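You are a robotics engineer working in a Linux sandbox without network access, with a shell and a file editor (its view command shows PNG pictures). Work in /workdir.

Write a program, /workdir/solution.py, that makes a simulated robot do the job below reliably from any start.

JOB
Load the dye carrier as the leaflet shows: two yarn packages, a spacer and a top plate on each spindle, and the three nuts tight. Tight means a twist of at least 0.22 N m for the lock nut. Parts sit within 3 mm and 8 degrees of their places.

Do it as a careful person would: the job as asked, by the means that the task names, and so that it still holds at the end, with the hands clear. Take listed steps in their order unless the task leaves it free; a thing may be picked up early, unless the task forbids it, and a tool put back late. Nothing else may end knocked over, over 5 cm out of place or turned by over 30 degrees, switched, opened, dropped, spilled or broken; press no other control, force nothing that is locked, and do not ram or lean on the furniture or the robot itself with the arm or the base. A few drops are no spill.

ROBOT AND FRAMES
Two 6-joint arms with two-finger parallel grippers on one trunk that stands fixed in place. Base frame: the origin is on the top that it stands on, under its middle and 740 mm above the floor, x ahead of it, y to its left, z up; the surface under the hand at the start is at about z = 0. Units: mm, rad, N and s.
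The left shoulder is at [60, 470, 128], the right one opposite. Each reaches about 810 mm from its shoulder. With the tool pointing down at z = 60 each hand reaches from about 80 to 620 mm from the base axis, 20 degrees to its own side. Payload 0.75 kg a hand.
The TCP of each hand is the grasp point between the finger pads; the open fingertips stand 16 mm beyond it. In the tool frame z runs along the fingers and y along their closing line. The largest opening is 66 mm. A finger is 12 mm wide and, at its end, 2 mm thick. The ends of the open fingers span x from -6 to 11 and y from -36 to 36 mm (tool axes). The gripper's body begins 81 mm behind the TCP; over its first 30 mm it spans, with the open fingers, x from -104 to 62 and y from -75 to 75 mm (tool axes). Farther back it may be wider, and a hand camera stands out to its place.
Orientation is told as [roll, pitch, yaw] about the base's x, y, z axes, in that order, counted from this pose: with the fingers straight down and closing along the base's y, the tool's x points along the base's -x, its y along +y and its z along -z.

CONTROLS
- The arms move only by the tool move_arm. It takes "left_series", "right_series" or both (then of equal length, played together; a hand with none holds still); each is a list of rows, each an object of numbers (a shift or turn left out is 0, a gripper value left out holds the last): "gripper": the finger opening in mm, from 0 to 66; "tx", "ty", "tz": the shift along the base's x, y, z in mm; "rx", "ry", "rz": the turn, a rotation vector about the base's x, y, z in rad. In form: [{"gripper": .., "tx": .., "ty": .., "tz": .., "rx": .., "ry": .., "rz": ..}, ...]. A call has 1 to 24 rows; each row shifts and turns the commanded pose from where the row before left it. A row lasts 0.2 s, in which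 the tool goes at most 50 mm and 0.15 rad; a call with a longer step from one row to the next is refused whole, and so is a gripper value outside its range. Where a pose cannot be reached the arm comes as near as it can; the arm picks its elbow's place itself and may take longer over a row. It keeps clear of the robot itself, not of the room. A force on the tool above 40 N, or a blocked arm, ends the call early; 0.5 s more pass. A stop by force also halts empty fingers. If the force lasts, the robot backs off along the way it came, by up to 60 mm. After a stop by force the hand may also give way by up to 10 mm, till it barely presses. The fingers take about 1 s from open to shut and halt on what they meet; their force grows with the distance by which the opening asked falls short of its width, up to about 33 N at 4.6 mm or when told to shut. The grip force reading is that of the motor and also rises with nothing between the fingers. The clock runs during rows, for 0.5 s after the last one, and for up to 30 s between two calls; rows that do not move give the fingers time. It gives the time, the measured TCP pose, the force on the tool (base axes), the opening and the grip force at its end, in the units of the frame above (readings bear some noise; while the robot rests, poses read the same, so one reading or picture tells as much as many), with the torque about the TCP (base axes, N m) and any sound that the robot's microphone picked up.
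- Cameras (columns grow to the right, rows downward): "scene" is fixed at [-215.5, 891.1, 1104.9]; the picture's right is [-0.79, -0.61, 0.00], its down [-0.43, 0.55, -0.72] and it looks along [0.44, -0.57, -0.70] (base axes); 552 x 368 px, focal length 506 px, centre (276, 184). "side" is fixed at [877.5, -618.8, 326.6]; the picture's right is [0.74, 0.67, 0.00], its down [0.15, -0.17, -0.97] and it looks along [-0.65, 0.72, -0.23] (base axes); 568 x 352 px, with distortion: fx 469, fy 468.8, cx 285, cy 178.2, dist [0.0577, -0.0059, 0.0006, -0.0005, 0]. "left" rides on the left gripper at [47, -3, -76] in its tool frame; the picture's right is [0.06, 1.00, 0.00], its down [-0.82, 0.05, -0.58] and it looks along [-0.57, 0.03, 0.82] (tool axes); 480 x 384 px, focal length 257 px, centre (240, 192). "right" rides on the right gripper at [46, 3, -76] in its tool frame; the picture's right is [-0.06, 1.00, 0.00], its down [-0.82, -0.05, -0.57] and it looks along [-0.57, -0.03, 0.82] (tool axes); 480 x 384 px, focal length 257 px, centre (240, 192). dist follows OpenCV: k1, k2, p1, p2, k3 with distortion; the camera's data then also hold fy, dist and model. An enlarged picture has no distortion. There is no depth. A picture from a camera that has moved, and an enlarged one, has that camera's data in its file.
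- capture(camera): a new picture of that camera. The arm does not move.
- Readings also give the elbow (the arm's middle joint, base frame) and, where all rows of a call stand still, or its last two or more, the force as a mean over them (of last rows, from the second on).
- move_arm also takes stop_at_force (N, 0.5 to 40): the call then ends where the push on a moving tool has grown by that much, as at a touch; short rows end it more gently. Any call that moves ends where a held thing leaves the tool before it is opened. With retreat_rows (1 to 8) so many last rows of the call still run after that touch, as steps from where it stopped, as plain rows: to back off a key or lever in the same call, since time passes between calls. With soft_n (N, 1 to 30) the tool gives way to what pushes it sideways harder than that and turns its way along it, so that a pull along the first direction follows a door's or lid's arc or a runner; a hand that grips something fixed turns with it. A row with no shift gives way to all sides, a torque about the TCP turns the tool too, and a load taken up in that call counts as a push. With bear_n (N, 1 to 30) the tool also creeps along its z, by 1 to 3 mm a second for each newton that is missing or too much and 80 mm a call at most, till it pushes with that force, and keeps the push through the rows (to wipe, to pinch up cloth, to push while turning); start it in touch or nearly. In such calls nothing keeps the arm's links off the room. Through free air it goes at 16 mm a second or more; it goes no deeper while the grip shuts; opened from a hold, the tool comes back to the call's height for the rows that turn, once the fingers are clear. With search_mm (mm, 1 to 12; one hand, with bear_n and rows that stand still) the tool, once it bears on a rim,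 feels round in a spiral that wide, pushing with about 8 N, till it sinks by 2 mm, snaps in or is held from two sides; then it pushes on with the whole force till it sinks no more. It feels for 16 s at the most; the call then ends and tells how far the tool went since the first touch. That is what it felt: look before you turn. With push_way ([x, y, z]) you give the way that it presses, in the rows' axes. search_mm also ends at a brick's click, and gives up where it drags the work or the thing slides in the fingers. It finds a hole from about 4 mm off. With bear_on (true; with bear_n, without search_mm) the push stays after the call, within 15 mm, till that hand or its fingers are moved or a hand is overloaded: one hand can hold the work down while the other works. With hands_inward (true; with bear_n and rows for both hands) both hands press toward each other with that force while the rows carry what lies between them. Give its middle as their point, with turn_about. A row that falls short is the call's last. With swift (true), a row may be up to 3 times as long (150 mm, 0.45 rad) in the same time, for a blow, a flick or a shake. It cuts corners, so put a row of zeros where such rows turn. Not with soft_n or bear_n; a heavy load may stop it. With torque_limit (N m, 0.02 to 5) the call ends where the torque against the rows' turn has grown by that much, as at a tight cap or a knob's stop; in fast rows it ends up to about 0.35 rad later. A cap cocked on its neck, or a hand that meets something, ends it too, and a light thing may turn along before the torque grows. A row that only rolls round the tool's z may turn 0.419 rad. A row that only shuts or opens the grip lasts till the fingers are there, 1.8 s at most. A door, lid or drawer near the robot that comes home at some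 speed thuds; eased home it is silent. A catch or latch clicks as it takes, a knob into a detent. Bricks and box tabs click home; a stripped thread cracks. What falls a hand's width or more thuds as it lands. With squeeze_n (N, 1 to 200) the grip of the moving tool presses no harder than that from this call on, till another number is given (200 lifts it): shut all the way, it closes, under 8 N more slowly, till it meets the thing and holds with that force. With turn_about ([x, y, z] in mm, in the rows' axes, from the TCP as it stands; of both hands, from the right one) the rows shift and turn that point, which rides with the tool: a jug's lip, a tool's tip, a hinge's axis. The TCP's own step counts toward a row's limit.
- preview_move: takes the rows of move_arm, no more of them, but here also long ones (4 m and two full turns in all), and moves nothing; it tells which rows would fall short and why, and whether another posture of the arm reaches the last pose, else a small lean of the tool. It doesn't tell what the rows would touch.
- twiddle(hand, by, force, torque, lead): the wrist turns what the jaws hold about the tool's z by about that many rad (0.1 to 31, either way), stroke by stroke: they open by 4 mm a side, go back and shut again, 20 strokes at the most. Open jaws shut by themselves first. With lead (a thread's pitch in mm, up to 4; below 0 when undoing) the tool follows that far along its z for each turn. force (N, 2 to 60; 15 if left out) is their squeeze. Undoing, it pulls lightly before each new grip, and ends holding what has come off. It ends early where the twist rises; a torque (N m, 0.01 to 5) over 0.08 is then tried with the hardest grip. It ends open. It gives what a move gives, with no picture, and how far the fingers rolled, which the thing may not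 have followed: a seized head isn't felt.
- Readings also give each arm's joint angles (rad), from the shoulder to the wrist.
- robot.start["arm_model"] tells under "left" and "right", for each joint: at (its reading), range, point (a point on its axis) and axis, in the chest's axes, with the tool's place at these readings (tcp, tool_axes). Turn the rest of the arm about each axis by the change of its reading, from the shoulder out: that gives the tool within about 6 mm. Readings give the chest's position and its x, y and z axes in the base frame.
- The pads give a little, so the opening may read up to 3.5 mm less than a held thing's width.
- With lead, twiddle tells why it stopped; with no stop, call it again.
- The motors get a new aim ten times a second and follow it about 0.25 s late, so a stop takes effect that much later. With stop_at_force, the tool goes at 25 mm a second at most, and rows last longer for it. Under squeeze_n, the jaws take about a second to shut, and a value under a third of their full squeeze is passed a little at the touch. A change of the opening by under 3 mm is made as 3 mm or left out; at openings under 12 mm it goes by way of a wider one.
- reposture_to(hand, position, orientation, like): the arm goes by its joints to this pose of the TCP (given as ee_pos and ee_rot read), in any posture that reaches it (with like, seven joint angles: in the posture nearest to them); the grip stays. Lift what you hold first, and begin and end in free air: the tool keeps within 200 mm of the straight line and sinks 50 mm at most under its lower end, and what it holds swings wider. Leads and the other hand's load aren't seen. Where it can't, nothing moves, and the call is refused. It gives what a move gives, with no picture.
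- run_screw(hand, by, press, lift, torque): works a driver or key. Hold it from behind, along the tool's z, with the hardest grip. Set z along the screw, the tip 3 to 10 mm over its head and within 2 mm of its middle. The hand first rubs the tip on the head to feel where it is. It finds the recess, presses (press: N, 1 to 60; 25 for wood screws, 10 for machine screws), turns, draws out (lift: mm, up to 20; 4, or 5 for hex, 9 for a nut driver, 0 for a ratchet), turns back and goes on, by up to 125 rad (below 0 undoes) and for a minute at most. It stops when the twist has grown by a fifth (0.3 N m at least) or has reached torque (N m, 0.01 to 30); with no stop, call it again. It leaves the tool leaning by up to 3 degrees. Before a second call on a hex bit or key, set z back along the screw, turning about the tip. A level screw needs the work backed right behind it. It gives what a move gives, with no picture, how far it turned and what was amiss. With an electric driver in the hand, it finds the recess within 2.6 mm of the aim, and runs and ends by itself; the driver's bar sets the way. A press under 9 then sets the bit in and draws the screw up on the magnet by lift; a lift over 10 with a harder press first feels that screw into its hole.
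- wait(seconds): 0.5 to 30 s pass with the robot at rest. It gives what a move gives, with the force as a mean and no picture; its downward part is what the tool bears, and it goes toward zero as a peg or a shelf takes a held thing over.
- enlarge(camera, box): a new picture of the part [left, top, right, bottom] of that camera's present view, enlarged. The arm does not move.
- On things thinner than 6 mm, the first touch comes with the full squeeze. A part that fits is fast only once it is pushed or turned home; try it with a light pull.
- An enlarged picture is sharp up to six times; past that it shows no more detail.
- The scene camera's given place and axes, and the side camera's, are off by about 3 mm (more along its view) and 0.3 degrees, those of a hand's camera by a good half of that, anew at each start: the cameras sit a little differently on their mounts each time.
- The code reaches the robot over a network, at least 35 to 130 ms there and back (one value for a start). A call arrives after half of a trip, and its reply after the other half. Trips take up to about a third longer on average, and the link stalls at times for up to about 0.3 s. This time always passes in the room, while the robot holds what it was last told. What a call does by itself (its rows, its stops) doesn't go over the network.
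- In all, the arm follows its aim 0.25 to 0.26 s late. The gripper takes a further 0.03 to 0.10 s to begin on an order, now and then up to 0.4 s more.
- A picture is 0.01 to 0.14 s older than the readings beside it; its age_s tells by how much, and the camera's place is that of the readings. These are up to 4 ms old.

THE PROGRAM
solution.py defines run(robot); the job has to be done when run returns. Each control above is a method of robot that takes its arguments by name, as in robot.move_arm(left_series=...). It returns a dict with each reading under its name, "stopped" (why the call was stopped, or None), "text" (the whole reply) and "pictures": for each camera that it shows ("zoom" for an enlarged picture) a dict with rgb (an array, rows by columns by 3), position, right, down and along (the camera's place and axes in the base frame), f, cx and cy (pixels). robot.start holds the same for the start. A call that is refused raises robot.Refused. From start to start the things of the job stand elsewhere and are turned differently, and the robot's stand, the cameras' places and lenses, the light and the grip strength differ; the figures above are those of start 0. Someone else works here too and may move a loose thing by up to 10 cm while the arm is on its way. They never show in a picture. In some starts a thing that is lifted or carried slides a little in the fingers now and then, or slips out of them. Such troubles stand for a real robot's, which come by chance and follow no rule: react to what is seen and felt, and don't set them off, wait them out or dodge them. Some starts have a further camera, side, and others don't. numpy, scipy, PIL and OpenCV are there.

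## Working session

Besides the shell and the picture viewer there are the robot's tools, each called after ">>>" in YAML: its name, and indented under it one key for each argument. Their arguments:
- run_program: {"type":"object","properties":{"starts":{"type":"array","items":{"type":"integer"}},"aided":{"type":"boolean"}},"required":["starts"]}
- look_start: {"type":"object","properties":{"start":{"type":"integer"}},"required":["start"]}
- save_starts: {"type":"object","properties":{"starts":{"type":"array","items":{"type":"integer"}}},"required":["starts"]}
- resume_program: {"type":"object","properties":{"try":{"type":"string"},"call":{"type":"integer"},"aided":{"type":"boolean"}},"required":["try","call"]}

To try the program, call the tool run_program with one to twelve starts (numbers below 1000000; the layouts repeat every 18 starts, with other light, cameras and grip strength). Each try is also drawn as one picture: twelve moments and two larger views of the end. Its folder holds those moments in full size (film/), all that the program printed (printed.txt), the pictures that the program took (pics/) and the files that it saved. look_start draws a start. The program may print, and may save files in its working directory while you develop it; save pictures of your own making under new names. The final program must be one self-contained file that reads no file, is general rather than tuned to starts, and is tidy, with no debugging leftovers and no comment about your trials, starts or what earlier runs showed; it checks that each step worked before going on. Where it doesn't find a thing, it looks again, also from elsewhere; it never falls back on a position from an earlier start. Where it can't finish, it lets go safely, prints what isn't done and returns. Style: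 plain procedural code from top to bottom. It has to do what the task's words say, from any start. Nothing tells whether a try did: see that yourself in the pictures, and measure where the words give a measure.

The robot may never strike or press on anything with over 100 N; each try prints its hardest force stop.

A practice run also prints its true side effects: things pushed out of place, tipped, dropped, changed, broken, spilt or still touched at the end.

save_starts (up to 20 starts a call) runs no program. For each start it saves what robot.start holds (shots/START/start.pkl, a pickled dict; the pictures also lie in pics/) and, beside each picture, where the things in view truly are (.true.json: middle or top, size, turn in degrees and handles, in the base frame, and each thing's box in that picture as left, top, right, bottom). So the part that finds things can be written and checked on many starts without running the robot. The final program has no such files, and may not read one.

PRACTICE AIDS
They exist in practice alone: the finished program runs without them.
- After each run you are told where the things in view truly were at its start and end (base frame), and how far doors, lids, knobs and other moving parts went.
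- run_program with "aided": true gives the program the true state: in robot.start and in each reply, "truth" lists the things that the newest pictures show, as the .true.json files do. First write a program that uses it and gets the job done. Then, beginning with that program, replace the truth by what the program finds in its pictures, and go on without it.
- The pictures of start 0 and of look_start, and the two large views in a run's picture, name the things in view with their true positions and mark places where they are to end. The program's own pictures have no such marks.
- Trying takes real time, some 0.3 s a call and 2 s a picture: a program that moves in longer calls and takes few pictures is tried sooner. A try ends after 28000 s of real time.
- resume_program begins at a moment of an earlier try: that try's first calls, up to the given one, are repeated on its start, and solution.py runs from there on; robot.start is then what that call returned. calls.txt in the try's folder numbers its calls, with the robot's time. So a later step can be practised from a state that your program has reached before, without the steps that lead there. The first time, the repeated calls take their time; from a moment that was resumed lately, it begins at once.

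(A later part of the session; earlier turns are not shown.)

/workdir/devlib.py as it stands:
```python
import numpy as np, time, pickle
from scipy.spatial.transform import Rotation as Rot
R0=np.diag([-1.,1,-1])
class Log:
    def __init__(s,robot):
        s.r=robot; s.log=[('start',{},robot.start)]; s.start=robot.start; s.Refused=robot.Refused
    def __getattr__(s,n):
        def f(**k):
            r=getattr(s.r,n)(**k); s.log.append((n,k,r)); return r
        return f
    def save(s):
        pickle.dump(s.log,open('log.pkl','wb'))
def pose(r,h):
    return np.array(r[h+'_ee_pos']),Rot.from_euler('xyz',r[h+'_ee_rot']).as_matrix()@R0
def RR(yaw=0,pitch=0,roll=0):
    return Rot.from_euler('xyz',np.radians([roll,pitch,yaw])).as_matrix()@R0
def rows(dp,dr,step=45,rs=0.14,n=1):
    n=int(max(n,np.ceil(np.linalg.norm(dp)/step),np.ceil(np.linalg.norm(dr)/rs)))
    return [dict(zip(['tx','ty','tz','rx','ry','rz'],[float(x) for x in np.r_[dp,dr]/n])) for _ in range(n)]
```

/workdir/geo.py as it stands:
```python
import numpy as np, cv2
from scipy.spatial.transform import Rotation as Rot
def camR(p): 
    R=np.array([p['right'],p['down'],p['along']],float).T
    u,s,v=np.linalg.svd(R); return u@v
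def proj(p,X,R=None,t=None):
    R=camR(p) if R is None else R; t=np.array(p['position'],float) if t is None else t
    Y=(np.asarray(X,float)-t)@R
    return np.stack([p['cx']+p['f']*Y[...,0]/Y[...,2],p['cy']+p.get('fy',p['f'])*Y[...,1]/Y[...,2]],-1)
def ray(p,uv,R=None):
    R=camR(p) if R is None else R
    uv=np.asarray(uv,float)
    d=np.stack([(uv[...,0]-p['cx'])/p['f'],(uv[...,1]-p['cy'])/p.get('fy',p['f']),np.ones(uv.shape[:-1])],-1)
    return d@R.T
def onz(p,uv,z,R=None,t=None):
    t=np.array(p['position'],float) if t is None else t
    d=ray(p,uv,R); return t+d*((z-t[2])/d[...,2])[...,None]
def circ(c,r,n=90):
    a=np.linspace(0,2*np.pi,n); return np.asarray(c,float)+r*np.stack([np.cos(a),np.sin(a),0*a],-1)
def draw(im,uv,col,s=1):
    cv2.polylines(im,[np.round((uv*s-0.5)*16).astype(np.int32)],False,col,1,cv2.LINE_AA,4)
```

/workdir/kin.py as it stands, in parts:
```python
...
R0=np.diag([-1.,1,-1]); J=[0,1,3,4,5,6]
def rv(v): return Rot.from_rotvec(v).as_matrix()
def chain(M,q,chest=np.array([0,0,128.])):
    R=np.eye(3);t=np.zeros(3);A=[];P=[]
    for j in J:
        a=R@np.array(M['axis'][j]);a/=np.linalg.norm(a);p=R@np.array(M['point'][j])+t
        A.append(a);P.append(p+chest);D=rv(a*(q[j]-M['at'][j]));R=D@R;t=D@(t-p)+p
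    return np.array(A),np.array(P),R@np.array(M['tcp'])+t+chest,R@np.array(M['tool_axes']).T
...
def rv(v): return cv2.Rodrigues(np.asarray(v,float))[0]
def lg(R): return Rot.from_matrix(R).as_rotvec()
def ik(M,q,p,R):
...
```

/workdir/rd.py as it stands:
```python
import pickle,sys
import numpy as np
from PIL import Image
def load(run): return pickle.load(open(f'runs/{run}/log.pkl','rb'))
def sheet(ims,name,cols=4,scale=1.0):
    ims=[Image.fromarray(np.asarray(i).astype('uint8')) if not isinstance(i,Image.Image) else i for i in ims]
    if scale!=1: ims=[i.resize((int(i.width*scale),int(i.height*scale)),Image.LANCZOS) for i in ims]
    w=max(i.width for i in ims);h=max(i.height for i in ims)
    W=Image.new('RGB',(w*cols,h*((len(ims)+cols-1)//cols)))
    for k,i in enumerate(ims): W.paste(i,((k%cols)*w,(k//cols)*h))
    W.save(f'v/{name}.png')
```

>>> run_program:
  starts: [6]
  aided: true

```text
start 6: the program ran to its end; ended at 34 s after 22 calls; force stops 0; side effects: none; picture: runs/007_start6/film.png
truly, at the start (base frame, mm): dye carrier middle [319.0, 83.0, 90.0], turned -3.0 degrees; cotton package middle [401.0, 420.0, 35.0], turned -93.0 degrees; spacer middle [335.0, -80.0, 10.0], turned -90.0 degrees; polyester package middle [281.0, 427.0, 27.0], turned -93.0 degrees; top plate middle [417.0, -80.0, 12.0], turned -90.0 degrees; cotton package middle [241.0, 344.0, 35.0], turned 142.0 degrees; spacer middle [335.0, -160.0, 10.0], turned -90.0 degrees; polyester package middle [221.0, 246.0, 29.0], turned -99.0 degrees; top plate middle [417.0, -160.0, 12.0], turned -90.0 degrees; cotton package middle [425.0, 259.0, 35.0], turned -3.0 degrees; spacer middle [335.0, -240.0, 10.0], turned -90.0 degrees; polyester package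 middle [304.0, 236.0, 28.0], turned 96.0 degrees; top plate middle [417.0, -240.0, 12.0], turned -90.0 degrees; lock nut middle [253.0, -80.0, 13.0], turned -90.0 degrees; lock nut middle [280.0, -231.0, 13.0], turned 13.0 degrees; lock nut middle [204.0, -355.0, 8.0], turned 55.0 degrees
truly, at the end (base frame, mm): dye carrier middle [319.0, 83.0, 90.0], turned -3.0 degrees; cotton package middle [401.0, 420.0, 35.0], turned -93.0 degrees; spacer middle [335.0, -80.0, 10.0], turned -90.0 degrees; polyester package middle [281.0, 427.0, 27.0], turned -93.0 degrees; top plate middle [417.0, -80.0, 12.0], turned -90.0 degrees; cotton package middle [241.0, 344.0, 35.0], turned 142.0 degrees; spacer middle [335.0, -160.0, 10.0], turned -90.0 degrees; polyester package middle [221.0, 246.0, 29.0], turned -99.0 degrees; top plate middle [417.0, -160.0, 12.0], turned -90.0 degrees; cotton package middle [425.0, 259.0, 35.0], turned -3.0 degrees; spacer middle [335.0, -240.0, 10.0], turned -90.0 degrees; polyester package middle [304.0, 236.0, 28.0], turned 96.0 degrees; top plate middle [417.0, -240.0, 12.0], turned -90.0 degrees; lock nut middle [253.0, -80.0, 13.0], turned -90.0 degrees; lock nut middle [280.0, -231.0, 13.0], turned 13.0 degrees; lock nut middle [204.0, -355.0, 8.0], turned 55.0 degrees
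go left [250. 330. 260.] err [-2.9  1.5  3.9] [-0.1 -0.1 -0.1] [3.0, -2.6, 2.1]
rep 2.0 s [ 47.7 -18.2 113.7   1.4  54.6  -2.8] [ 4.6 26.3 -2.7 -3.1  5.1  8.9] []
rep 0.8 s [ 47.7 -18.2 113.7   1.4  54.6  -2.8] [ 4.6 24.3  0.3 -1.1  3.1  6.9] []
rep 0.8 s [ 47.7 -16.5 113.7   1.4  54.6  -2.8] [ 2.6 -2.7  0.3 -1.1  3.1  4.9] []
rep 0.8 s [ 47.7 -18.2 113.7   1.4  54.6  -2.8] [ 0.6 24.3  2.3 -0.1  0.1 -0.1] []
rep 1.4 s [57.1  6.2 87.  -1.2 56.8  2.4] [-4.8  1.4 17.7  5.4  0.8 -1.8] []
rep 1.9 s [57.1  6.2 87.  -1.2 56.8 88.3] [-0.8  4.4 12.7 -1.6  0.8 -5.8] []
rep 1.8 s [ 57.1   6.2  87.   -1.2  56.8 174.3] [-0.8  4.4 12.7  0.4  2.8 -6.8] []
rep 3.0 s [57.1  6.2 87.  -1.2 56.8  2.4] [-0.8  6.4 10.7  0.4 -1.2  5.2] []
rep 1.9 s [ 57.1   6.2  87.   -1.2  56.8 -83.5] [ 1.2  6.4  8.7 -2.6  2.8  6.2] []
rep 1.8 s [  57.1    6.2   87.    -1.2   56.8 -158. ] [1.2 6.4 8.7 4.4 2.8 2.2] []
rep 2.8 s [57.1  6.2 87.  -1.2 56.8  2.4] [ 1.2  6.4  6.7 -1.6  4.8  0.2] []
rep 1.4 s [48.4  0.6 94.7  0.  84.7 48.3] [ 4.  31.7 -1.9 -0.5 -3.8 -2. ] []
rep 0.8 s [48.4  0.6 94.7  0.  84.7 48.3] [ 4.  31.7 -1.9 -0.5 -1.8 -0. ] []
rep 1.6 s [48.4  0.6 94.7  0.  84.7 -9. ] [ 1.  27.7  3.1 -0.5 -1.8  7. ] []
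rep 2.0 s [ 48.4   0.6  94.7   0.   84.7 -98.9] [ 1.  27.7  5.1 -0.5 -1.8  6. ] []
rep 4.4 s [  48.4    0.6   94.7    0.    84.7 -188.9] [   1.    26.7    5.1    1.5   -0.8 6278. ] []
rep 2.4 s [48.4  0.6 94.7  0.  84.7 48.3] [ 1.  26.7  5.1  1.5 -0.8 10. ] []
```

```bash
cd /workdir; cat > a6.py <<'E'
from rd import *
from kin import *
from geo import *
L=load('007_start6');AM=L[0][2]['arm_model'];ims=[]
off=np.radians([0.62,-0.13,0.43,-0.96,-0.87,1.69])
for n,k,r in L[1:]:
    if 'left_ee_pos' in r: last=r
    if 'zoom' in r['pictures']:
        p=r['pictures']['zoom'];q=np.array(last['right_joint angles']);q[J]+=off
        A,P,t,R=chain(AM['right'],q);im=cv2.resize(p['rgb'],None,fx=1.7,fy=1.7,interpolation=cv2.INTER_CUBIC)
        for z in (16,-20,-50,-81,-111,-140,-200):
            draw(im,proj(p,t+np.array([[-100,0,z],[0,0,z]])@R.T),(255,0,0),1.7)
            draw(im,proj(p,t+np.array([[60,0,z],[0,0,z]])@R.T),(255,255,0),1.7)
            draw(im,proj(p,t+np.array([[0,-75,z],[0,75,z]])@R.T),(0,255,0),1.7)
        ims.append(im)
sheet(ims,'a',2)
E
python3 a6.py
```

```text
(no output)
```

View /workdir/v/a.png

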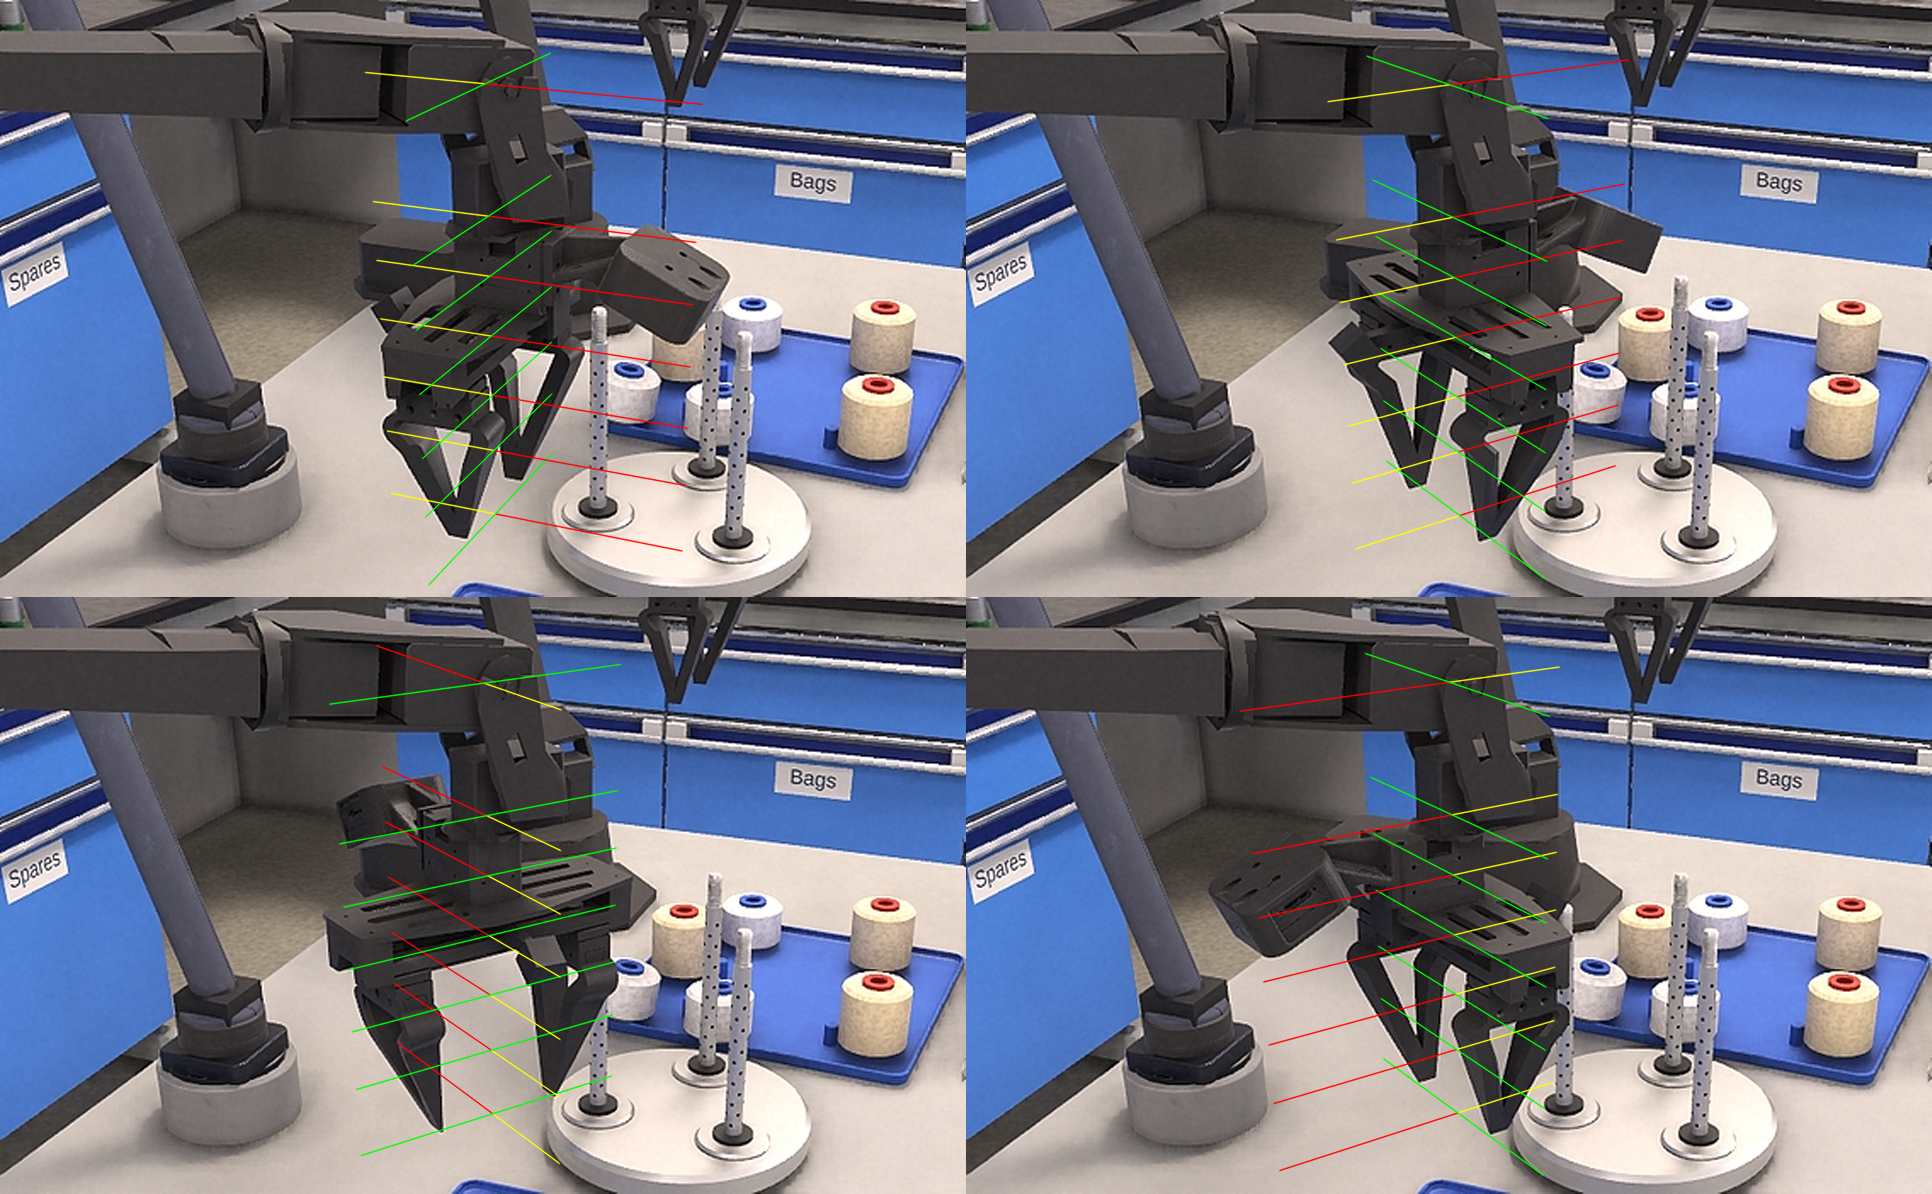

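```bash
cd /workdir; cat > mot1.py <<'E'
np.set_printoptions(suppress=True,linewidth=200,precision=1)
DB=np.array([.003,.0145,.009,.004,.004,.004])
S={}
def init(robot,cal):
    S.update(robot=robot,last=robot.start,AM=robot.start['arm_model'],cal={h:np.radians(cal[h]) for h in cal},qc={},bias={h:np.array([0,.013,.004,0,0,0]) for h in cal},s={h:np.zeros(6) for h in cal})
    for h in cal: S['qc'][h]=Q(h)
def Q(h): return np.array(S['last'][h+'_joint angles'])
def tq(h,q,sg=1):
    q=q.copy();q[J]+=sg*S['cal'][h];return q
def tpose(h): return chain(S['AM'][h],tq(h,Q(h)))[2:]
def call(n,**k):
    r=getattr(S['robot'],n)(**k)
    if 'left_ee_pos' in r: S['last']=r
    return r
def aim(h,q,s):
    q=q.copy();q[J]+=DB*s-S['bias'][h];return q
def learn(h,q0,s):
    d=(Q(h)-q0)[J];lag=(Q(h)-S['qc'][h])[J];m=d*s>.002
    S['bias'][h]=np.where(m,.4*S['bias'][h]+.6*(lag+DB*s),S['bias'][h]);S['s'][h]=s
def jgo(h,p,R):
    M=S['AM'][h];q0=Q(h);q=tq(h,ik(M,tq(h,q0),np.array(p,float),R),-1);d=(q-q0)[J]
    s=np.where(np.abs(d)>.0015,np.sign(d),S['s'][h]*.5);qc=aim(h,q,s);_,_,c,C=chain(M,qc)
    r=call('reposture_to',hand=h,position=c.tolist(),orientation=Rot.from_matrix(C@R0).as_euler('xyz').tolist(),like=qc.tolist())
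    S['qc'][h]=qc;learn(h,q0,s);a,B=tpose(h);print('jgo',h,np.array(p),'err',a-p,np.degrees(lg(B@R.T)),S['bias'][h]*1000)
def go(h,p,R=None,step=40,grip=None,tail=0,**k):
    M=S['AM'][h];p0,Ra=tpose(h);R=Ra if R is None else R;p=np.array(p,float);w=lg(R@Ra.T)
    n=int(max(1,np.ceil(np.linalg.norm(p-p0)/min(step,33)),np.ceil(np.linalg.norm(w)/.11)))
    q=q0=Q(h);s=S['s'][h].copy();_,_,c,C=chain(M,S['qc'][h]);rs=[]
    for i in range(1,n+1):
        qn=tq(h,ik(M,tq(h,q),p0+(p-p0)*i/n,rv(w*i/n)@Ra),-1);d=(qn-q)[J]
        s=np.where(np.abs(d)>.0015/n,np.sign(d),s*.5);q=qn;qq=aim(h,q,s)
        _,_,c2,C2=chain(M,qq);rs+=rows(c2-c,lg(C2@C.T),49,.149);c,C=c2,C2
    if grip is not None: rs[0]['gripper']=grip
    rs+=[{}]*tail
    r=call('move_arm',**{h+'_series':rs},**k)
    if r['stopped'] or 'reach' in r['text']: print('!!',r['stopped'],extra(r));S['qc'][h]=aim(h,Q(h),s*.5)
    else: S['qc'][h]=qq;learn(h,q0,s)
    a,B=tpose(h);print('go',h,p,'err',a-p,np.degrees(lg(B@R.T)),r[h+'_ft_force'],S['bias'][h]*1000)
    return r
def grip(h,w,**k):
    r=call('move_arm',**{h+'_series':[{'gripper':w}]},**k);print('grip',r['t'],r[h+'_gripper_width'],r[h+'_grip_force'],r[h+'_ft_force']);return r
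def extra(r): return [l for l in r['text'].split('\n') if not any(l.startswith(a) for a in ('left_','right_','chest','t:')) and 'allow a turn' not in l]
def true(name,near):
    T=[t for t in S['last']['truth'] if name in t['name']]
    t=min(T,key=lambda t:np.linalg.norm(np.array(t['centre'])-near));return t
def tt(name,near):
    t=true(name,near);return t['centre'],t['yaw'],t['tilt']
def TR(heading,tilt): return RR(heading,-tilt)
def roll(h,a,step=.41,**k):
    z=chain(S['AM'][h],S['qc'][h])[3][:,2];n=int(np.ceil(abs(a)/step));q0=Q(h)
    r=call('move_arm',**{h+'_series':[dict(zip(('rx','ry','rz'),(z*a/n).tolist()))]*n},**k)
    sg=np.sign(chain(S['AM'][h],S['qc'][h])[0][5]@z)
    S['qc'][h][6]+=a*sg
    if r['stopped']: S['qc'][h][6]=Q(h)[6]
    print('roll %.2f'%a,r['t'],'%.3f'%(Q(h)[6]-q0[6]),'lag',(Q(h)-S['qc'][h])[J]*1000,'Tz %.2f'%(z@r[h+'_ft_torque']),r[h+'_ft_force'],tpose(h)[0],extra(r),r['stopped']);return r
CAL6={'left':[0.91,-1.8,2.15,1.42,-4.28,-1.91],'right':[0.62,-0.13,0.43,-0.96,-0.87,1.69]}
E
cat devlib.py kin.py mot1.py > solution.py; cat >> solution.py <<'E'
def run(robot):
    robot=Log(robot);init(robot,CAL6);h='right'
    try:
        jgo('left',[250,330,260],RR())
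        sp=np.array([367.3,51.2,0]);nut=np.array([280,-231,15.]);R=TR(47,24);G=np.array([0,0,11.])
        jgo(h,nut-R@G+[0,0,150],R);go(h,nut-R@G+[0,0,25],R);call('capture',camera=h);go(h,nut-R@G+[0,0,2],R,step=8);go(h,nut-R@G,R)
        call('capture',camera=h);grip(h,0)
        go(h,nut-R@G+[0,0,200],R);print(tt('nut',tpose(h)[0]));R=TR(59.5,24)
        jgo(h,sp+[0,0,215]-R@G,R);call('capture',camera=h)
        for z in (200,194,191):
            t=true('nut',tpose(h)[0]);print(t['centre'],t['tilt'])
            go(h,tpose(h)[0]+sp+[0,0,z]-t['centre'],R)
        call('capture',camera=h);print(tt('nut',tpose(h)[0]))
        r=go(h,tpose(h)[0]+[0,0,-17],R,step=3,stop_at_force=5);print(tt('nut',tpose(h)[0]),tt('carrier',sp))
        call('enlarge',camera='scene',box=[310,140,402,201])
        grip(h,42);print(tt('nut',tpose(h)[0]),tt('carrier',sp))
        R=TR(59.5,21)
        for i in range(9):
            c=np.array(true('nut',sp+[0,0,180])['centre'])+[0,0,2.5]
            q=ik(S['AM'][h],tq(h,Q(h)),c-R@G,R);q[6]=-2.4*SG;jgo2(h,q)
            grip(h,0,squeeze_n=10)
            for a in (1.6,1.6,1.6):
                r=roll(h,a,torque_limit=.15);print('   ',tt('nut',sp+[0,0,180]),tt('carrier',sp))
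                if i in (0,6): call('enlarge',camera='scene',box=[310,140,402,201])
                if r['stopped']: break
            grip(h,42)
            if r['stopped']: break
    finally: robot.save()
SG=-1
def jgo2(h,q):
    M=S['AM'][h];q0=Q(h);q=tq(h,q,-1);d=(q-q0)[J]
    s=np.where(np.abs(d)>.003,np.sign(d),0);qc=aim(h,q,s);_,_,c,C=chain(M,qc)
    r=call('reposture_to',hand=h,position=c.tolist(),orientation=Rot.from_matrix(C@R0).as_euler('xyz').tolist(),like=qc.tolist())
    S['qc'][h]=qc;learn(h,q0,s);print('jgo2',r['t'],(Q(h)-q)[J]*1000)
E
python3 - <<'E'
import pickle,numpy as np
from kin import *
AM=pickle.load(open('/workdir/shots/6/start.pkl','rb'))['arm_model']
for h in AM:
    A,P,t,R=chain(AM[h],AM[h]['at']);print(h,A[5]@R[:,2])
E
```

```text
left -0.9999521338640973
right 0.9999926299923104
```

```bash
cd /workdir; ls; ls runs; cat solution.py
```

```text
a1.py
a2.py
a3.py
a4.py
a5.py
a6.py
devlib.py
dump.py
geo.py
kin.py
m1.py
mot0.py
mot1.py
pics
rd.py
reach.py
runs
shots
solution.py
start0
v
vis0.py
002_start6
003_start6
004_start6
005_start5
005_start6
006_start6
007_start6
import numpy as np, time, pickle
from scipy.spatial.transform import Rotation as Rot
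R0=np.diag([-1.,1,-1])
class Log:
    def __init__(s,robot):
        s.r=robot; s.log=[('start',{},robot.start)]; s.start=robot.start; s.Refused=robot.Refused
    def __getattr__(s,n):
        def f(**k):
            r=getattr(s.r,n)(**k); s.log.append((n,k,r)); return r
        return f
    def save(s):
        pickle.dump(s.log,open('log.pkl','wb'))
def pose(r,h):
    return np.array(r[h+'_ee_pos']),Rot.from_euler('xyz',r[h+'_ee_rot']).as_matrix()@R0
def RR(yaw=0,pitch=0,roll=0):
    return Rot.from_euler('xyz',np.radians([roll,pitch,yaw])).as_matrix()@R0
def rows(dp,dr,step=45,rs=0.14,n=1):
    n=int(max(n,np.ceil(np.linalg.norm(dp)/step),np.ceil(np.linalg.norm(dr)/rs)))
    return [dict(zip(['tx','ty','tz','rx','ry','rz'],[float(x) for x in np.r_[dp,dr]/n])) for _ in range(n)]
import numpy as np
from scipy.spatial.transform import Rotation as Rot
R0=np.diag([-1.,1,-1]); J=[0,1,3,4,5,6]
def rv(v): return Rot.from_rotvec(v).as_matrix()
def chain(M,q,chest=np.array([0,0,128.])):
    R=np.eye(3);t=np.zeros(3);A=[];P=[]
    for j in J:
        a=R@np.array(M['axis'][j]);a/=np.linalg.norm(a);p=R@np.array(M['point'][j])+t
        A.append(a);P.append(p+chest);D=rv(a*(q[j]-M['at'][j]));R=D@R;t=D@(t-p)+p
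    return np.array(A),np.array(P),R@np.array(M['tcp'])+t+chest,R@np.array(M['tool_axes']).T
def bend(A,P,d):
    R=np.eye(3);t=np.zeros(3)
    for a,p,x in list(zip(A,P,d))[::-1]:
        D=rv(a*x);R=D@R;t=D@(t-p)+p
    return R,t
def gravity(A,P,tcp):
    c=[(P[1]+P[2])/2,(P[2]+P[3])/2,(P[3]+P[4])/2,(P[4]+P[5])/2,P[5]+(tcp-P[5])*.1];m=[.8,.4,.4,.15,.6]
    return np.array([sum(mm*np.cross(cc-P[j],[0,0,-9.81e-3])@A[j] for cc,mm in list(zip(c,m))[max(j-1,0):]) for j in range(6)])
import cv2
def rv(v): return cv2.Rodrigues(np.asarray(v,float))[0]
def lg(R): return Rot.from_matrix(R).as_rotvec()
def ik(M,q,p,R):
    q=np.array(q,float)
    for _ in range(30):
        A,P,t,Q=chain(M,q);e=np.r_[p-t,200*lg(R@Q.T)]
        if np.abs(e).max()<.01: break
        Jm=np.c_[np.cross(A,t-P),200*A].T
        q[J]+=np.clip(np.linalg.solve(Jm.T@Jm+np.eye(6)*4,Jm.T@e),-.3,.3)
    return q
np.set_printoptions(suppress=True,linewidth=200,precision=1)
DB=np.array([.003,.0145,.009,.004,.004,.004])
S={}
def init(robot,cal):
    S.update(robot=robot,last=robot.start,AM=robot.start['arm_model'],cal={h:np.radians(cal[h]) for h in cal},qc={},bias={h:np.array([0,.013,.004,0,0,0]) for h in cal},s={h:np.zeros(6) for h in cal})
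    for h in cal: S['qc'][h]=Q(h)
def Q(h): return np.array(S['last'][h+'_joint angles'])
def tq(h,q,sg=1):
    q=q.copy();q[J]+=sg*S['cal'][h];return q
def tpose(h): return chain(S['AM'][h],tq(h,Q(h)))[2:]
def call(n,**k):
    r=getattr(S['robot'],n)(**k)
    if 'left_ee_pos' in r: S['last']=r
    return r
def aim(h,q,s):
    q=q.copy();q[J]+=DB*s-S['bias'][h];return q
def learn(h,q0,s):
    d=(Q(h)-q0)[J];lag=(Q(h)-S['qc'][h])[J];m=d*s>.002
    S['bias'][h]=np.where(m,.4*S['bias'][h]+.6*(lag+DB*s),S['bias'][h]);S['s'][h]=s
def jgo(h,p,R):
    M=S['AM'][h];q0=Q(h);q=tq(h,ik(M,tq(h,q0),np.array(p,float),R),-1);d=(q-q0)[J]
    s=np.where(np.abs(d)>.0015,np.sign(d),S['s'][h]*.5);qc=aim(h,q,s);_,_,c,C=chain(M,qc)
    r=call('reposture_to',hand=h,position=c.tolist(),orientation=Rot.from_matrix(C@R0).as_euler('xyz').tolist(),like=qc.tolist())
    S['qc'][h]=qc;learn(h,q0,s);a,B=tpose(h);print('jgo',h,np.array(p),'err',a-p,np.degrees(lg(B@R.T)),S['bias'][h]*1000)
def go(h,p,R=None,step=40,grip=None,tail=0,**k):
    M=S['AM'][h];p0,Ra=tpose(h);R=Ra if R is None else R;p=np.array(p,float);w=lg(R@Ra.T)
    n=int(max(1,np.ceil(np.linalg.norm(p-p0)/min(step,33)),np.ceil(np.linalg.norm(w)/.11)))
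    q=q0=Q(h);s=S['s'][h].copy();_,_,c,C=chain(M,S['qc'][h]);rs=[]
    for i in range(1,n+1):
        qn=tq(h,ik(M,tq(h,q),p0+(p-p0)*i/n,rv(w*i/n)@Ra),-1);d=(qn-q)[J]
        s=np.where(np.abs(d)>.0015/n,np.sign(d),s*.5);q=qn;qq=aim(h,q,s)
        _,_,c2,C2=chain(M,qq);rs+=rows(c2-c,lg(C2@C.T),49,.149);c,C=c2,C2
    if grip is not None: rs[0]['gripper']=grip
    rs+=[{}]*tail
    r=call('move_arm',**{h+'_series':rs},**k)
    if r['stopped'] or 'reach' in r['text']: print('!!',r['stopped'],extra(r));S['qc'][h]=aim(h,Q(h),s*.5)
    else: S['qc'][h]=qq;learn(h,q0,s)
    a,B=tpose(h);print('go',h,p,'err',a-p,np.degrees(lg(B@R.T)),r[h+'_ft_force'],S['bias'][h]*1000)
    return r
def grip(h,w,**k):
    r=call('move_arm',**{h+'_series':[{'gripper':w}]},**k);print('grip',r['t'],r[h+'_gripper_width'],r[h+'_grip_force'],r[h+'_ft_force']);return r
def extra(r): return [l for l in r['text'].split('\n') if not any(l.startswith(a) for a in ('left_','right_','chest','t:')) and 'allow a turn' not in l]
def true(name,near):
    T=[t for t in S['last']['truth'] if name in t['name']]
    t=min(T,key=lambda t:np.linalg.norm(np.array(t['centre'])-near));return t
def tt(name,near):
    t=true(name,near);return t['centre'],t['yaw'],t['tilt']
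def TR(heading,tilt): return RR(heading,-tilt)
def roll(h,a,step=.41,**k):
    z=chain(S['AM'][h],S['qc'][h])[3][:,2];n=int(np.ceil(abs(a)/step));q0=Q(h)
    r=call('move_arm',**{h+'_series':[dict(zip(('rx','ry','rz'),(z*a/n).tolist()))]*n},**k)
    sg=np.sign(chain(S['AM'][h],S['qc'][h])[0][5]@z)
    S['qc'][h][6]+=a*sg
    if r['stopped']: S['qc'][h][6]=Q(h)[6]
    print('roll %.2f'%a,r['t'],'%.3f'%(Q(h)[6]-q0[6]),'lag',(Q(h)-S['qc'][h])[J]*1000,'Tz %.2f'%(z@r[h+'_ft_torque']),r[h+'_ft_force'],tpose(h)[0],extra(r),r['stopped']);return r
CAL6={'left':[0.91,-1.8,2.15,1.42,-4.28,-1.91],'right':[0.62,-0.13,0.43,-0.96,-0.87,1.69]}
def run(robot):
    robot=Log(robot);init(robot,CAL6);h='right'
    try:
        jgo('left',[250,330,260],RR())
        sp=np.array([367.3,51.2,0]);nut=np.array([280,-231,15.]);R=TR(47,24);G=np.array([0,0,11.])
        jgo(h,nut-R@G+[0,0,150],R);go(h,nut-R@G+[0,0,25],R);call('capture',camera=h);go(h,nut-R@G+[0,0,2],R,step=8);go(h,nut-R@G,R)
        call('capture',camera=h);grip(h,0)
        go(h,nut-R@G+[0,0,200],R);print(tt('nut',tpose(h)[0]));R=TR(59.5,24)
        jgo(h,sp+[0,0,215]-R@G,R);call('capture',camera=h)
        for z in (200,194,191):
            t=true('nut',tpose(h)[0]);print(t['centre'],t['tilt'])
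            go(h,tpose(h)[0]+sp+[0,0,z]-t['centre'],R)
        call('capture',camera=h);print(tt('nut',tpose(h)[0]))
        r=go(h,tpose(h)[0]+[0,0,-17],R,step=3,stop_at_force=5);print(tt('nut',tpose(h)[0]),tt('carrier',sp))
        call('enlarge',camera='scene',box=[310,140,402,201])
        grip(h,42);print(tt('nut',tpose(h)[0]),tt('carrier',sp))
        R=TR(59.5,21)
        for i in range(9):
            c=np.array(true('nut',sp+[0,0,180])['centre'])+[0,0,2.5]
            q=ik(S['AM'][h],tq(h,Q(h)),c-R@G,R);q[6]=-2.4*SG;jgo2(h,q)
            grip(h,0,squeeze_n=10)
            for a in (1.6,1.6,1.6):
                r=roll(h,a,torque_limit=.15);print('   ',tt('nut',sp+[0,0,180]),tt('carrier',sp))
                if i in (0,6): call('enlarge',camera='scene',box=[310,140,402,201])
                if r['stopped']: break
            grip(h,42)
            if r['stopped']: break
    finally: robot.save()
SG=-1
def jgo2(h,q):
    M=S['AM'][h];q0=Q(h);q=tq(h,q,-1);d=(q-q0)[J]
    s=np.where(np.abs(d)>.003,np.sign(d),0);qc=aim(h,q,s);_,_,c,C=chain(M,qc)
    r=call('reposture_to',hand=h,position=c.tolist(),orientation=Rot.from_matrix(C@R0).as_euler('xyz').tolist(),like=qc.tolist())
    S['qc'][h]=qc;learn(h,q0,s);print('jgo2',r['t'],(Q(h)-q)[J]*1000)
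```

```bash
cd /workdir; cat geo.py vis0.py rd.py reach.py
```

```text
import numpy as np, cv2
from scipy.spatial.transform import Rotation as Rot
def camR(p): 
    R=np.array([p['right'],p['down'],p['along']],float).T
    u,s,v=np.linalg.svd(R); return u@v
def proj(p,X,R=None,t=None):
    R=camR(p) if R is None else R; t=np.array(p['position'],float) if t is None else t
    Y=(np.asarray(X,float)-t)@R
    return np.stack([p['cx']+p['f']*Y[...,0]/Y[...,2],p['cy']+p.get('fy',p['f'])*Y[...,1]/Y[...,2]],-1)
def ray(p,uv,R=None):
    R=camR(p) if R is None else R
    uv=np.asarray(uv,float)
    d=np.stack([(uv[...,0]-p['cx'])/p['f'],(uv[...,1]-p['cy'])/p.get('fy',p['f']),np.ones(uv.shape[:-1])],-1)
    return d@R.T
def onz(p,uv,z,R=None,t=None):
    t=np.array(p['position'],float) if t is None else t
    d=ray(p,uv,R); return t+d*((z-t[2])/d[...,2])[...,None]
def circ(c,r,n=90):
    a=np.linspace(0,2*np.pi,n); return np.asarray(c,float)+r*np.stack([np.cos(a),np.sin(a),0*a],-1)
def draw(im,uv,col,s=1):
    cv2.polylines(im,[np.round((uv*s-0.5)*16).astype(np.int32)],False,col,1,cv2.LINE_AA,4)
import numpy as np, cv2
from scipy.spatial.transform import Rotation as Rot
from scipy.optimize import least_squares
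from geo import *
def feats(rgb):
    f=rgb.astype(np.float32); r,g,b=f[...,0],f[...,1],f[...,2]
    s=f.max(-1)+20
    return dict(red=(r-np.maximum(g,b))/s, blue=(b-np.maximum(r,g))/s, gold=(np.minimum(r,g*1.25)-b)/s, r=r/255,g=g/255,b=b/255, v=f.max(-1)/255)
def fingermask(shape):
    m=np.ones(shape[:2],np.uint8)
    cv2.fillPoly(m,[np.array([(0,155),(162,118),(166,160),(85,384),(0,384)]),np.array([(480,155),(314,118),(310,160),(395,384),(480,384)])],0)
    return m
def ortho(p,img,z,R,t,step=1.5,box=(30,560,-520,520)):
    xs=np.arange(box[0],box[1],step);ys=np.arange(box[2],box[3],step)
    X=np.stack(np.broadcast_arrays(xs[:,None],ys[None],z),-1)
    uv=proj(p,X,R,t)-0.5
    uv[((X-t)@R)[...,2]<20]=-10
    return [cv2.remap(i.astype(np.float32),uv.astype(np.float32),None,cv2.INTER_LINEAR) for i in img],X
def ringmean(a,m,r0,r1,step=1.5):
    n=int(r1/step)+1;g=np.hypot(*np.mgrid[-n:n+1,-n:n+1])*step
    k=((g>=r0)&(g<=r1)).astype(np.float32);k/=k.sum()
    c=cv2.filter2D(m,-1,k,borderType=0)
    return cv2.filter2D(a*m,-1,k,borderType=0)/np.maximum(c,0.7)
st=lambda x,a,b:np.clip((x-a)/(b-a),0,1)
def detect(p,kind,R,t):
    F=feats(p['rgb']);m=fingermask(p['rgb'].shape)
    blue=st(F['blue'],.15,.3)
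    if kind=='cotton': z=65;T=[(st(F['red'],.2,.35),7,12),(st(F['r'],.3,.45)*(1-st(F['red'],.2,.35))*(1-blue),15,23)]
    if kind=='polyester': z=49;T=[(blue,7,12),(st(F['r'],.3,.45)*(1-blue),15,23)]
    if kind=='spacer': z=14;T=[((1-st(F['v'],.42,.55))*(1-blue)*(1-st(F['g']-F['r'],.05,.1)),9,21),(np.maximum(blue,st(F['v'],.35,.5)),26,31)]
    if kind=='top': z=9;T=[(st(F['r'],.35,.45)*(1-blue),13,23),(blue,27,31)]
    if kind=='lock': z=18;g=np.maximum(st(F['gold'],.3,.45)*(1-st(F['red'],.3,.4)),st(F['g'],.95,.99));T=[(g,7,13),(1-g,18,22),(1-st(F['g'],.4,.6),0,3)]
    if kind=='washer': z=31;d=(1-st(F['v'],.28,.4));T=[(d*1.3,7,13),((1-d)*(1-blue),17,25)]
    O,X=ortho(p,[m]+[a for a,_,_ in T],z,R,t)
    S=np.prod([np.minimum(ringmean(o,O[0],a,b),1) for o,(_,a,b) in zip(O[1:],T)],0)
    S=cv2.GaussianBlur(S,(0,0),1)
    pk=(S==cv2.dilate(S,np.ones((15,15))))&(S>.5)
    return [(X[i,j],S[i,j]) for i,j in zip(*np.nonzero(pk))]
MODEL={'cotton':[('red',1,12.5,0,-4)],'polyester':[('blue',1,12.5,0,-4)],'spacer':[('b',-1,23,-.5,-10)],'top':[('r',1,25,-11,-12.5)],'lock':[('r',1,14.6,-.5,-10)],'washer':[('v',-1,14,0,-3)]}
def outline(c,ax,r,h0,h1,t,n=48):
    u=np.cross(ax,[0,1,0]);u/=np.linalg.norm(u);v=np.cross(ax,u)
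    a=np.arange(n)*2*np.pi/n;N=np.cos(a)[:,None]*u+np.sin(a)[:,None]*v
    h=np.where(((t-c)@N.T)>r,h1,h0)
    return c+r*N+h[:,None]*ax,np.cross(ax,N),N
def edge(p,img,mask,X,T,N,R,t,reach):
    uv=proj(p,X,R,t);tg=proj(p,X+.1*T,R,t)-uv;n=np.stack([tg[:,1],-tg[:,0]],1);n/=np.linalg.norm(n,axis=1)[:,None]
    n*=np.sign(((proj(p,X+.1*N,R,t)-uv)*n).sum(1))[:,None]
    s=np.arange(-reach-1,reach+1.01,.25)
    P=(uv[:,None]+s[None,:,None]*n[:,None]-.5).astype(np.float32)
    pr=cv2.remap(img,P,None,cv2.INTER_CUBIC);ok=cv2.remap(mask,P,None,cv2.INTER_NEAREST).min(1)>0
    g=cv2.GaussianBlur(pr[:,:-2]-pr[:,2:],(0,1),2.5)
    g[:,:3]=g[:,-3:]=-9
    k=g.argmax(1);i=np.arange(len(k));a,b,c=g[i,k-1],g[i,k],g[i,k+1]
    ok&=(a>-9)&(c>-9)&(b>0.01)
    d=s[1:-1][k]+.25*.5*(a-c)/np.minimum(a-2*b+c,-1e-6)
    return uv+d[:,None]*n,n,ok,b
def fit(p,kind,c,R,t,ax=np.array([0,0,1.])):
    F=feats(p['rgb']);m=fingermask(p['rgb'].shape);c=np.array(c,float)
    for reach in (5,3,2):
        ch,sg,r,h0,h1=MODEL[kind][0]
        X,T,N=outline(c,ax,r,h0,h1,t)
        q,n,ok,w=edge(p,F[ch]*sg,m,X,T,N,R,t,reach)
        if ok.sum()<20: return None
        f=lambda d:((proj(p,X+d,R,t)-q)*n).sum(1)[ok]
        s=least_squares(f,np.zeros(3),loss='cauchy',f_scale=.4);c=c+s.x
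    return c,(np.abs(s.fun)<.7).sum()/48,np.median(np.abs(s.fun))
import pickle,sys
import numpy as np
from PIL import Image
def load(run): return pickle.load(open(f'runs/{run}/log.pkl','rb'))
def sheet(ims,name,cols=4,scale=1.0):
    ims=[Image.fromarray(np.asarray(i).astype('uint8')) if not isinstance(i,Image.Image) else i for i in ims]
    if scale!=1: ims=[i.resize((int(i.width*scale),int(i.height*scale)),Image.LANCZOS) for i in ims]
    w=max(i.width for i in ims);h=max(i.height for i in ims)
    W=Image.new('RGB',(w*cols,h*((len(ims)+cols-1)//cols)))
    for k,i in enumerate(ims): W.paste(i,((k%cols)*w,(k//cols)*h))
    W.save(f'v/{name}.png')
import json,glob,numpy as np
def things(s):
    seen={}
    for f in glob.glob(f'shots/{s}/pics/*.true.json'):
        for t in json.load(open(f))['things']: seen[(t['name'],tuple(t['centre']))]=t
    return list(seen.values())
def tilt(d,z,L=600):
    for t in range(0,90):
        a=np.radians(t)
        if np.hypot(d-200*np.sin(a),z+200*np.cos(a)-128)<=L: return t
    return 99
if __name__=='__main__':
  for s in range(18):
    c=[t for t in things(s) if 'carrier' in t['name']][0]
    o=''
    for a in (90,210,330):
        p=np.array(c['centre'][:2])+58*np.array([np.cos(np.radians(a+c['yaw'])),np.sin(np.radians(a+c['yaw']))])
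        dl,dr=np.hypot(*(p-(60,470))),np.hypot(*(p-(60,-470)))
        o+=' | (%3d,%4d) L%3d %2d/%2d R%3d %2d/%2d'%(*p,dl,tilt(dl,198),tilt(dl,235),dr,tilt(dr,198),tilt(dr,205))
    print('%2d'%s,o)
```

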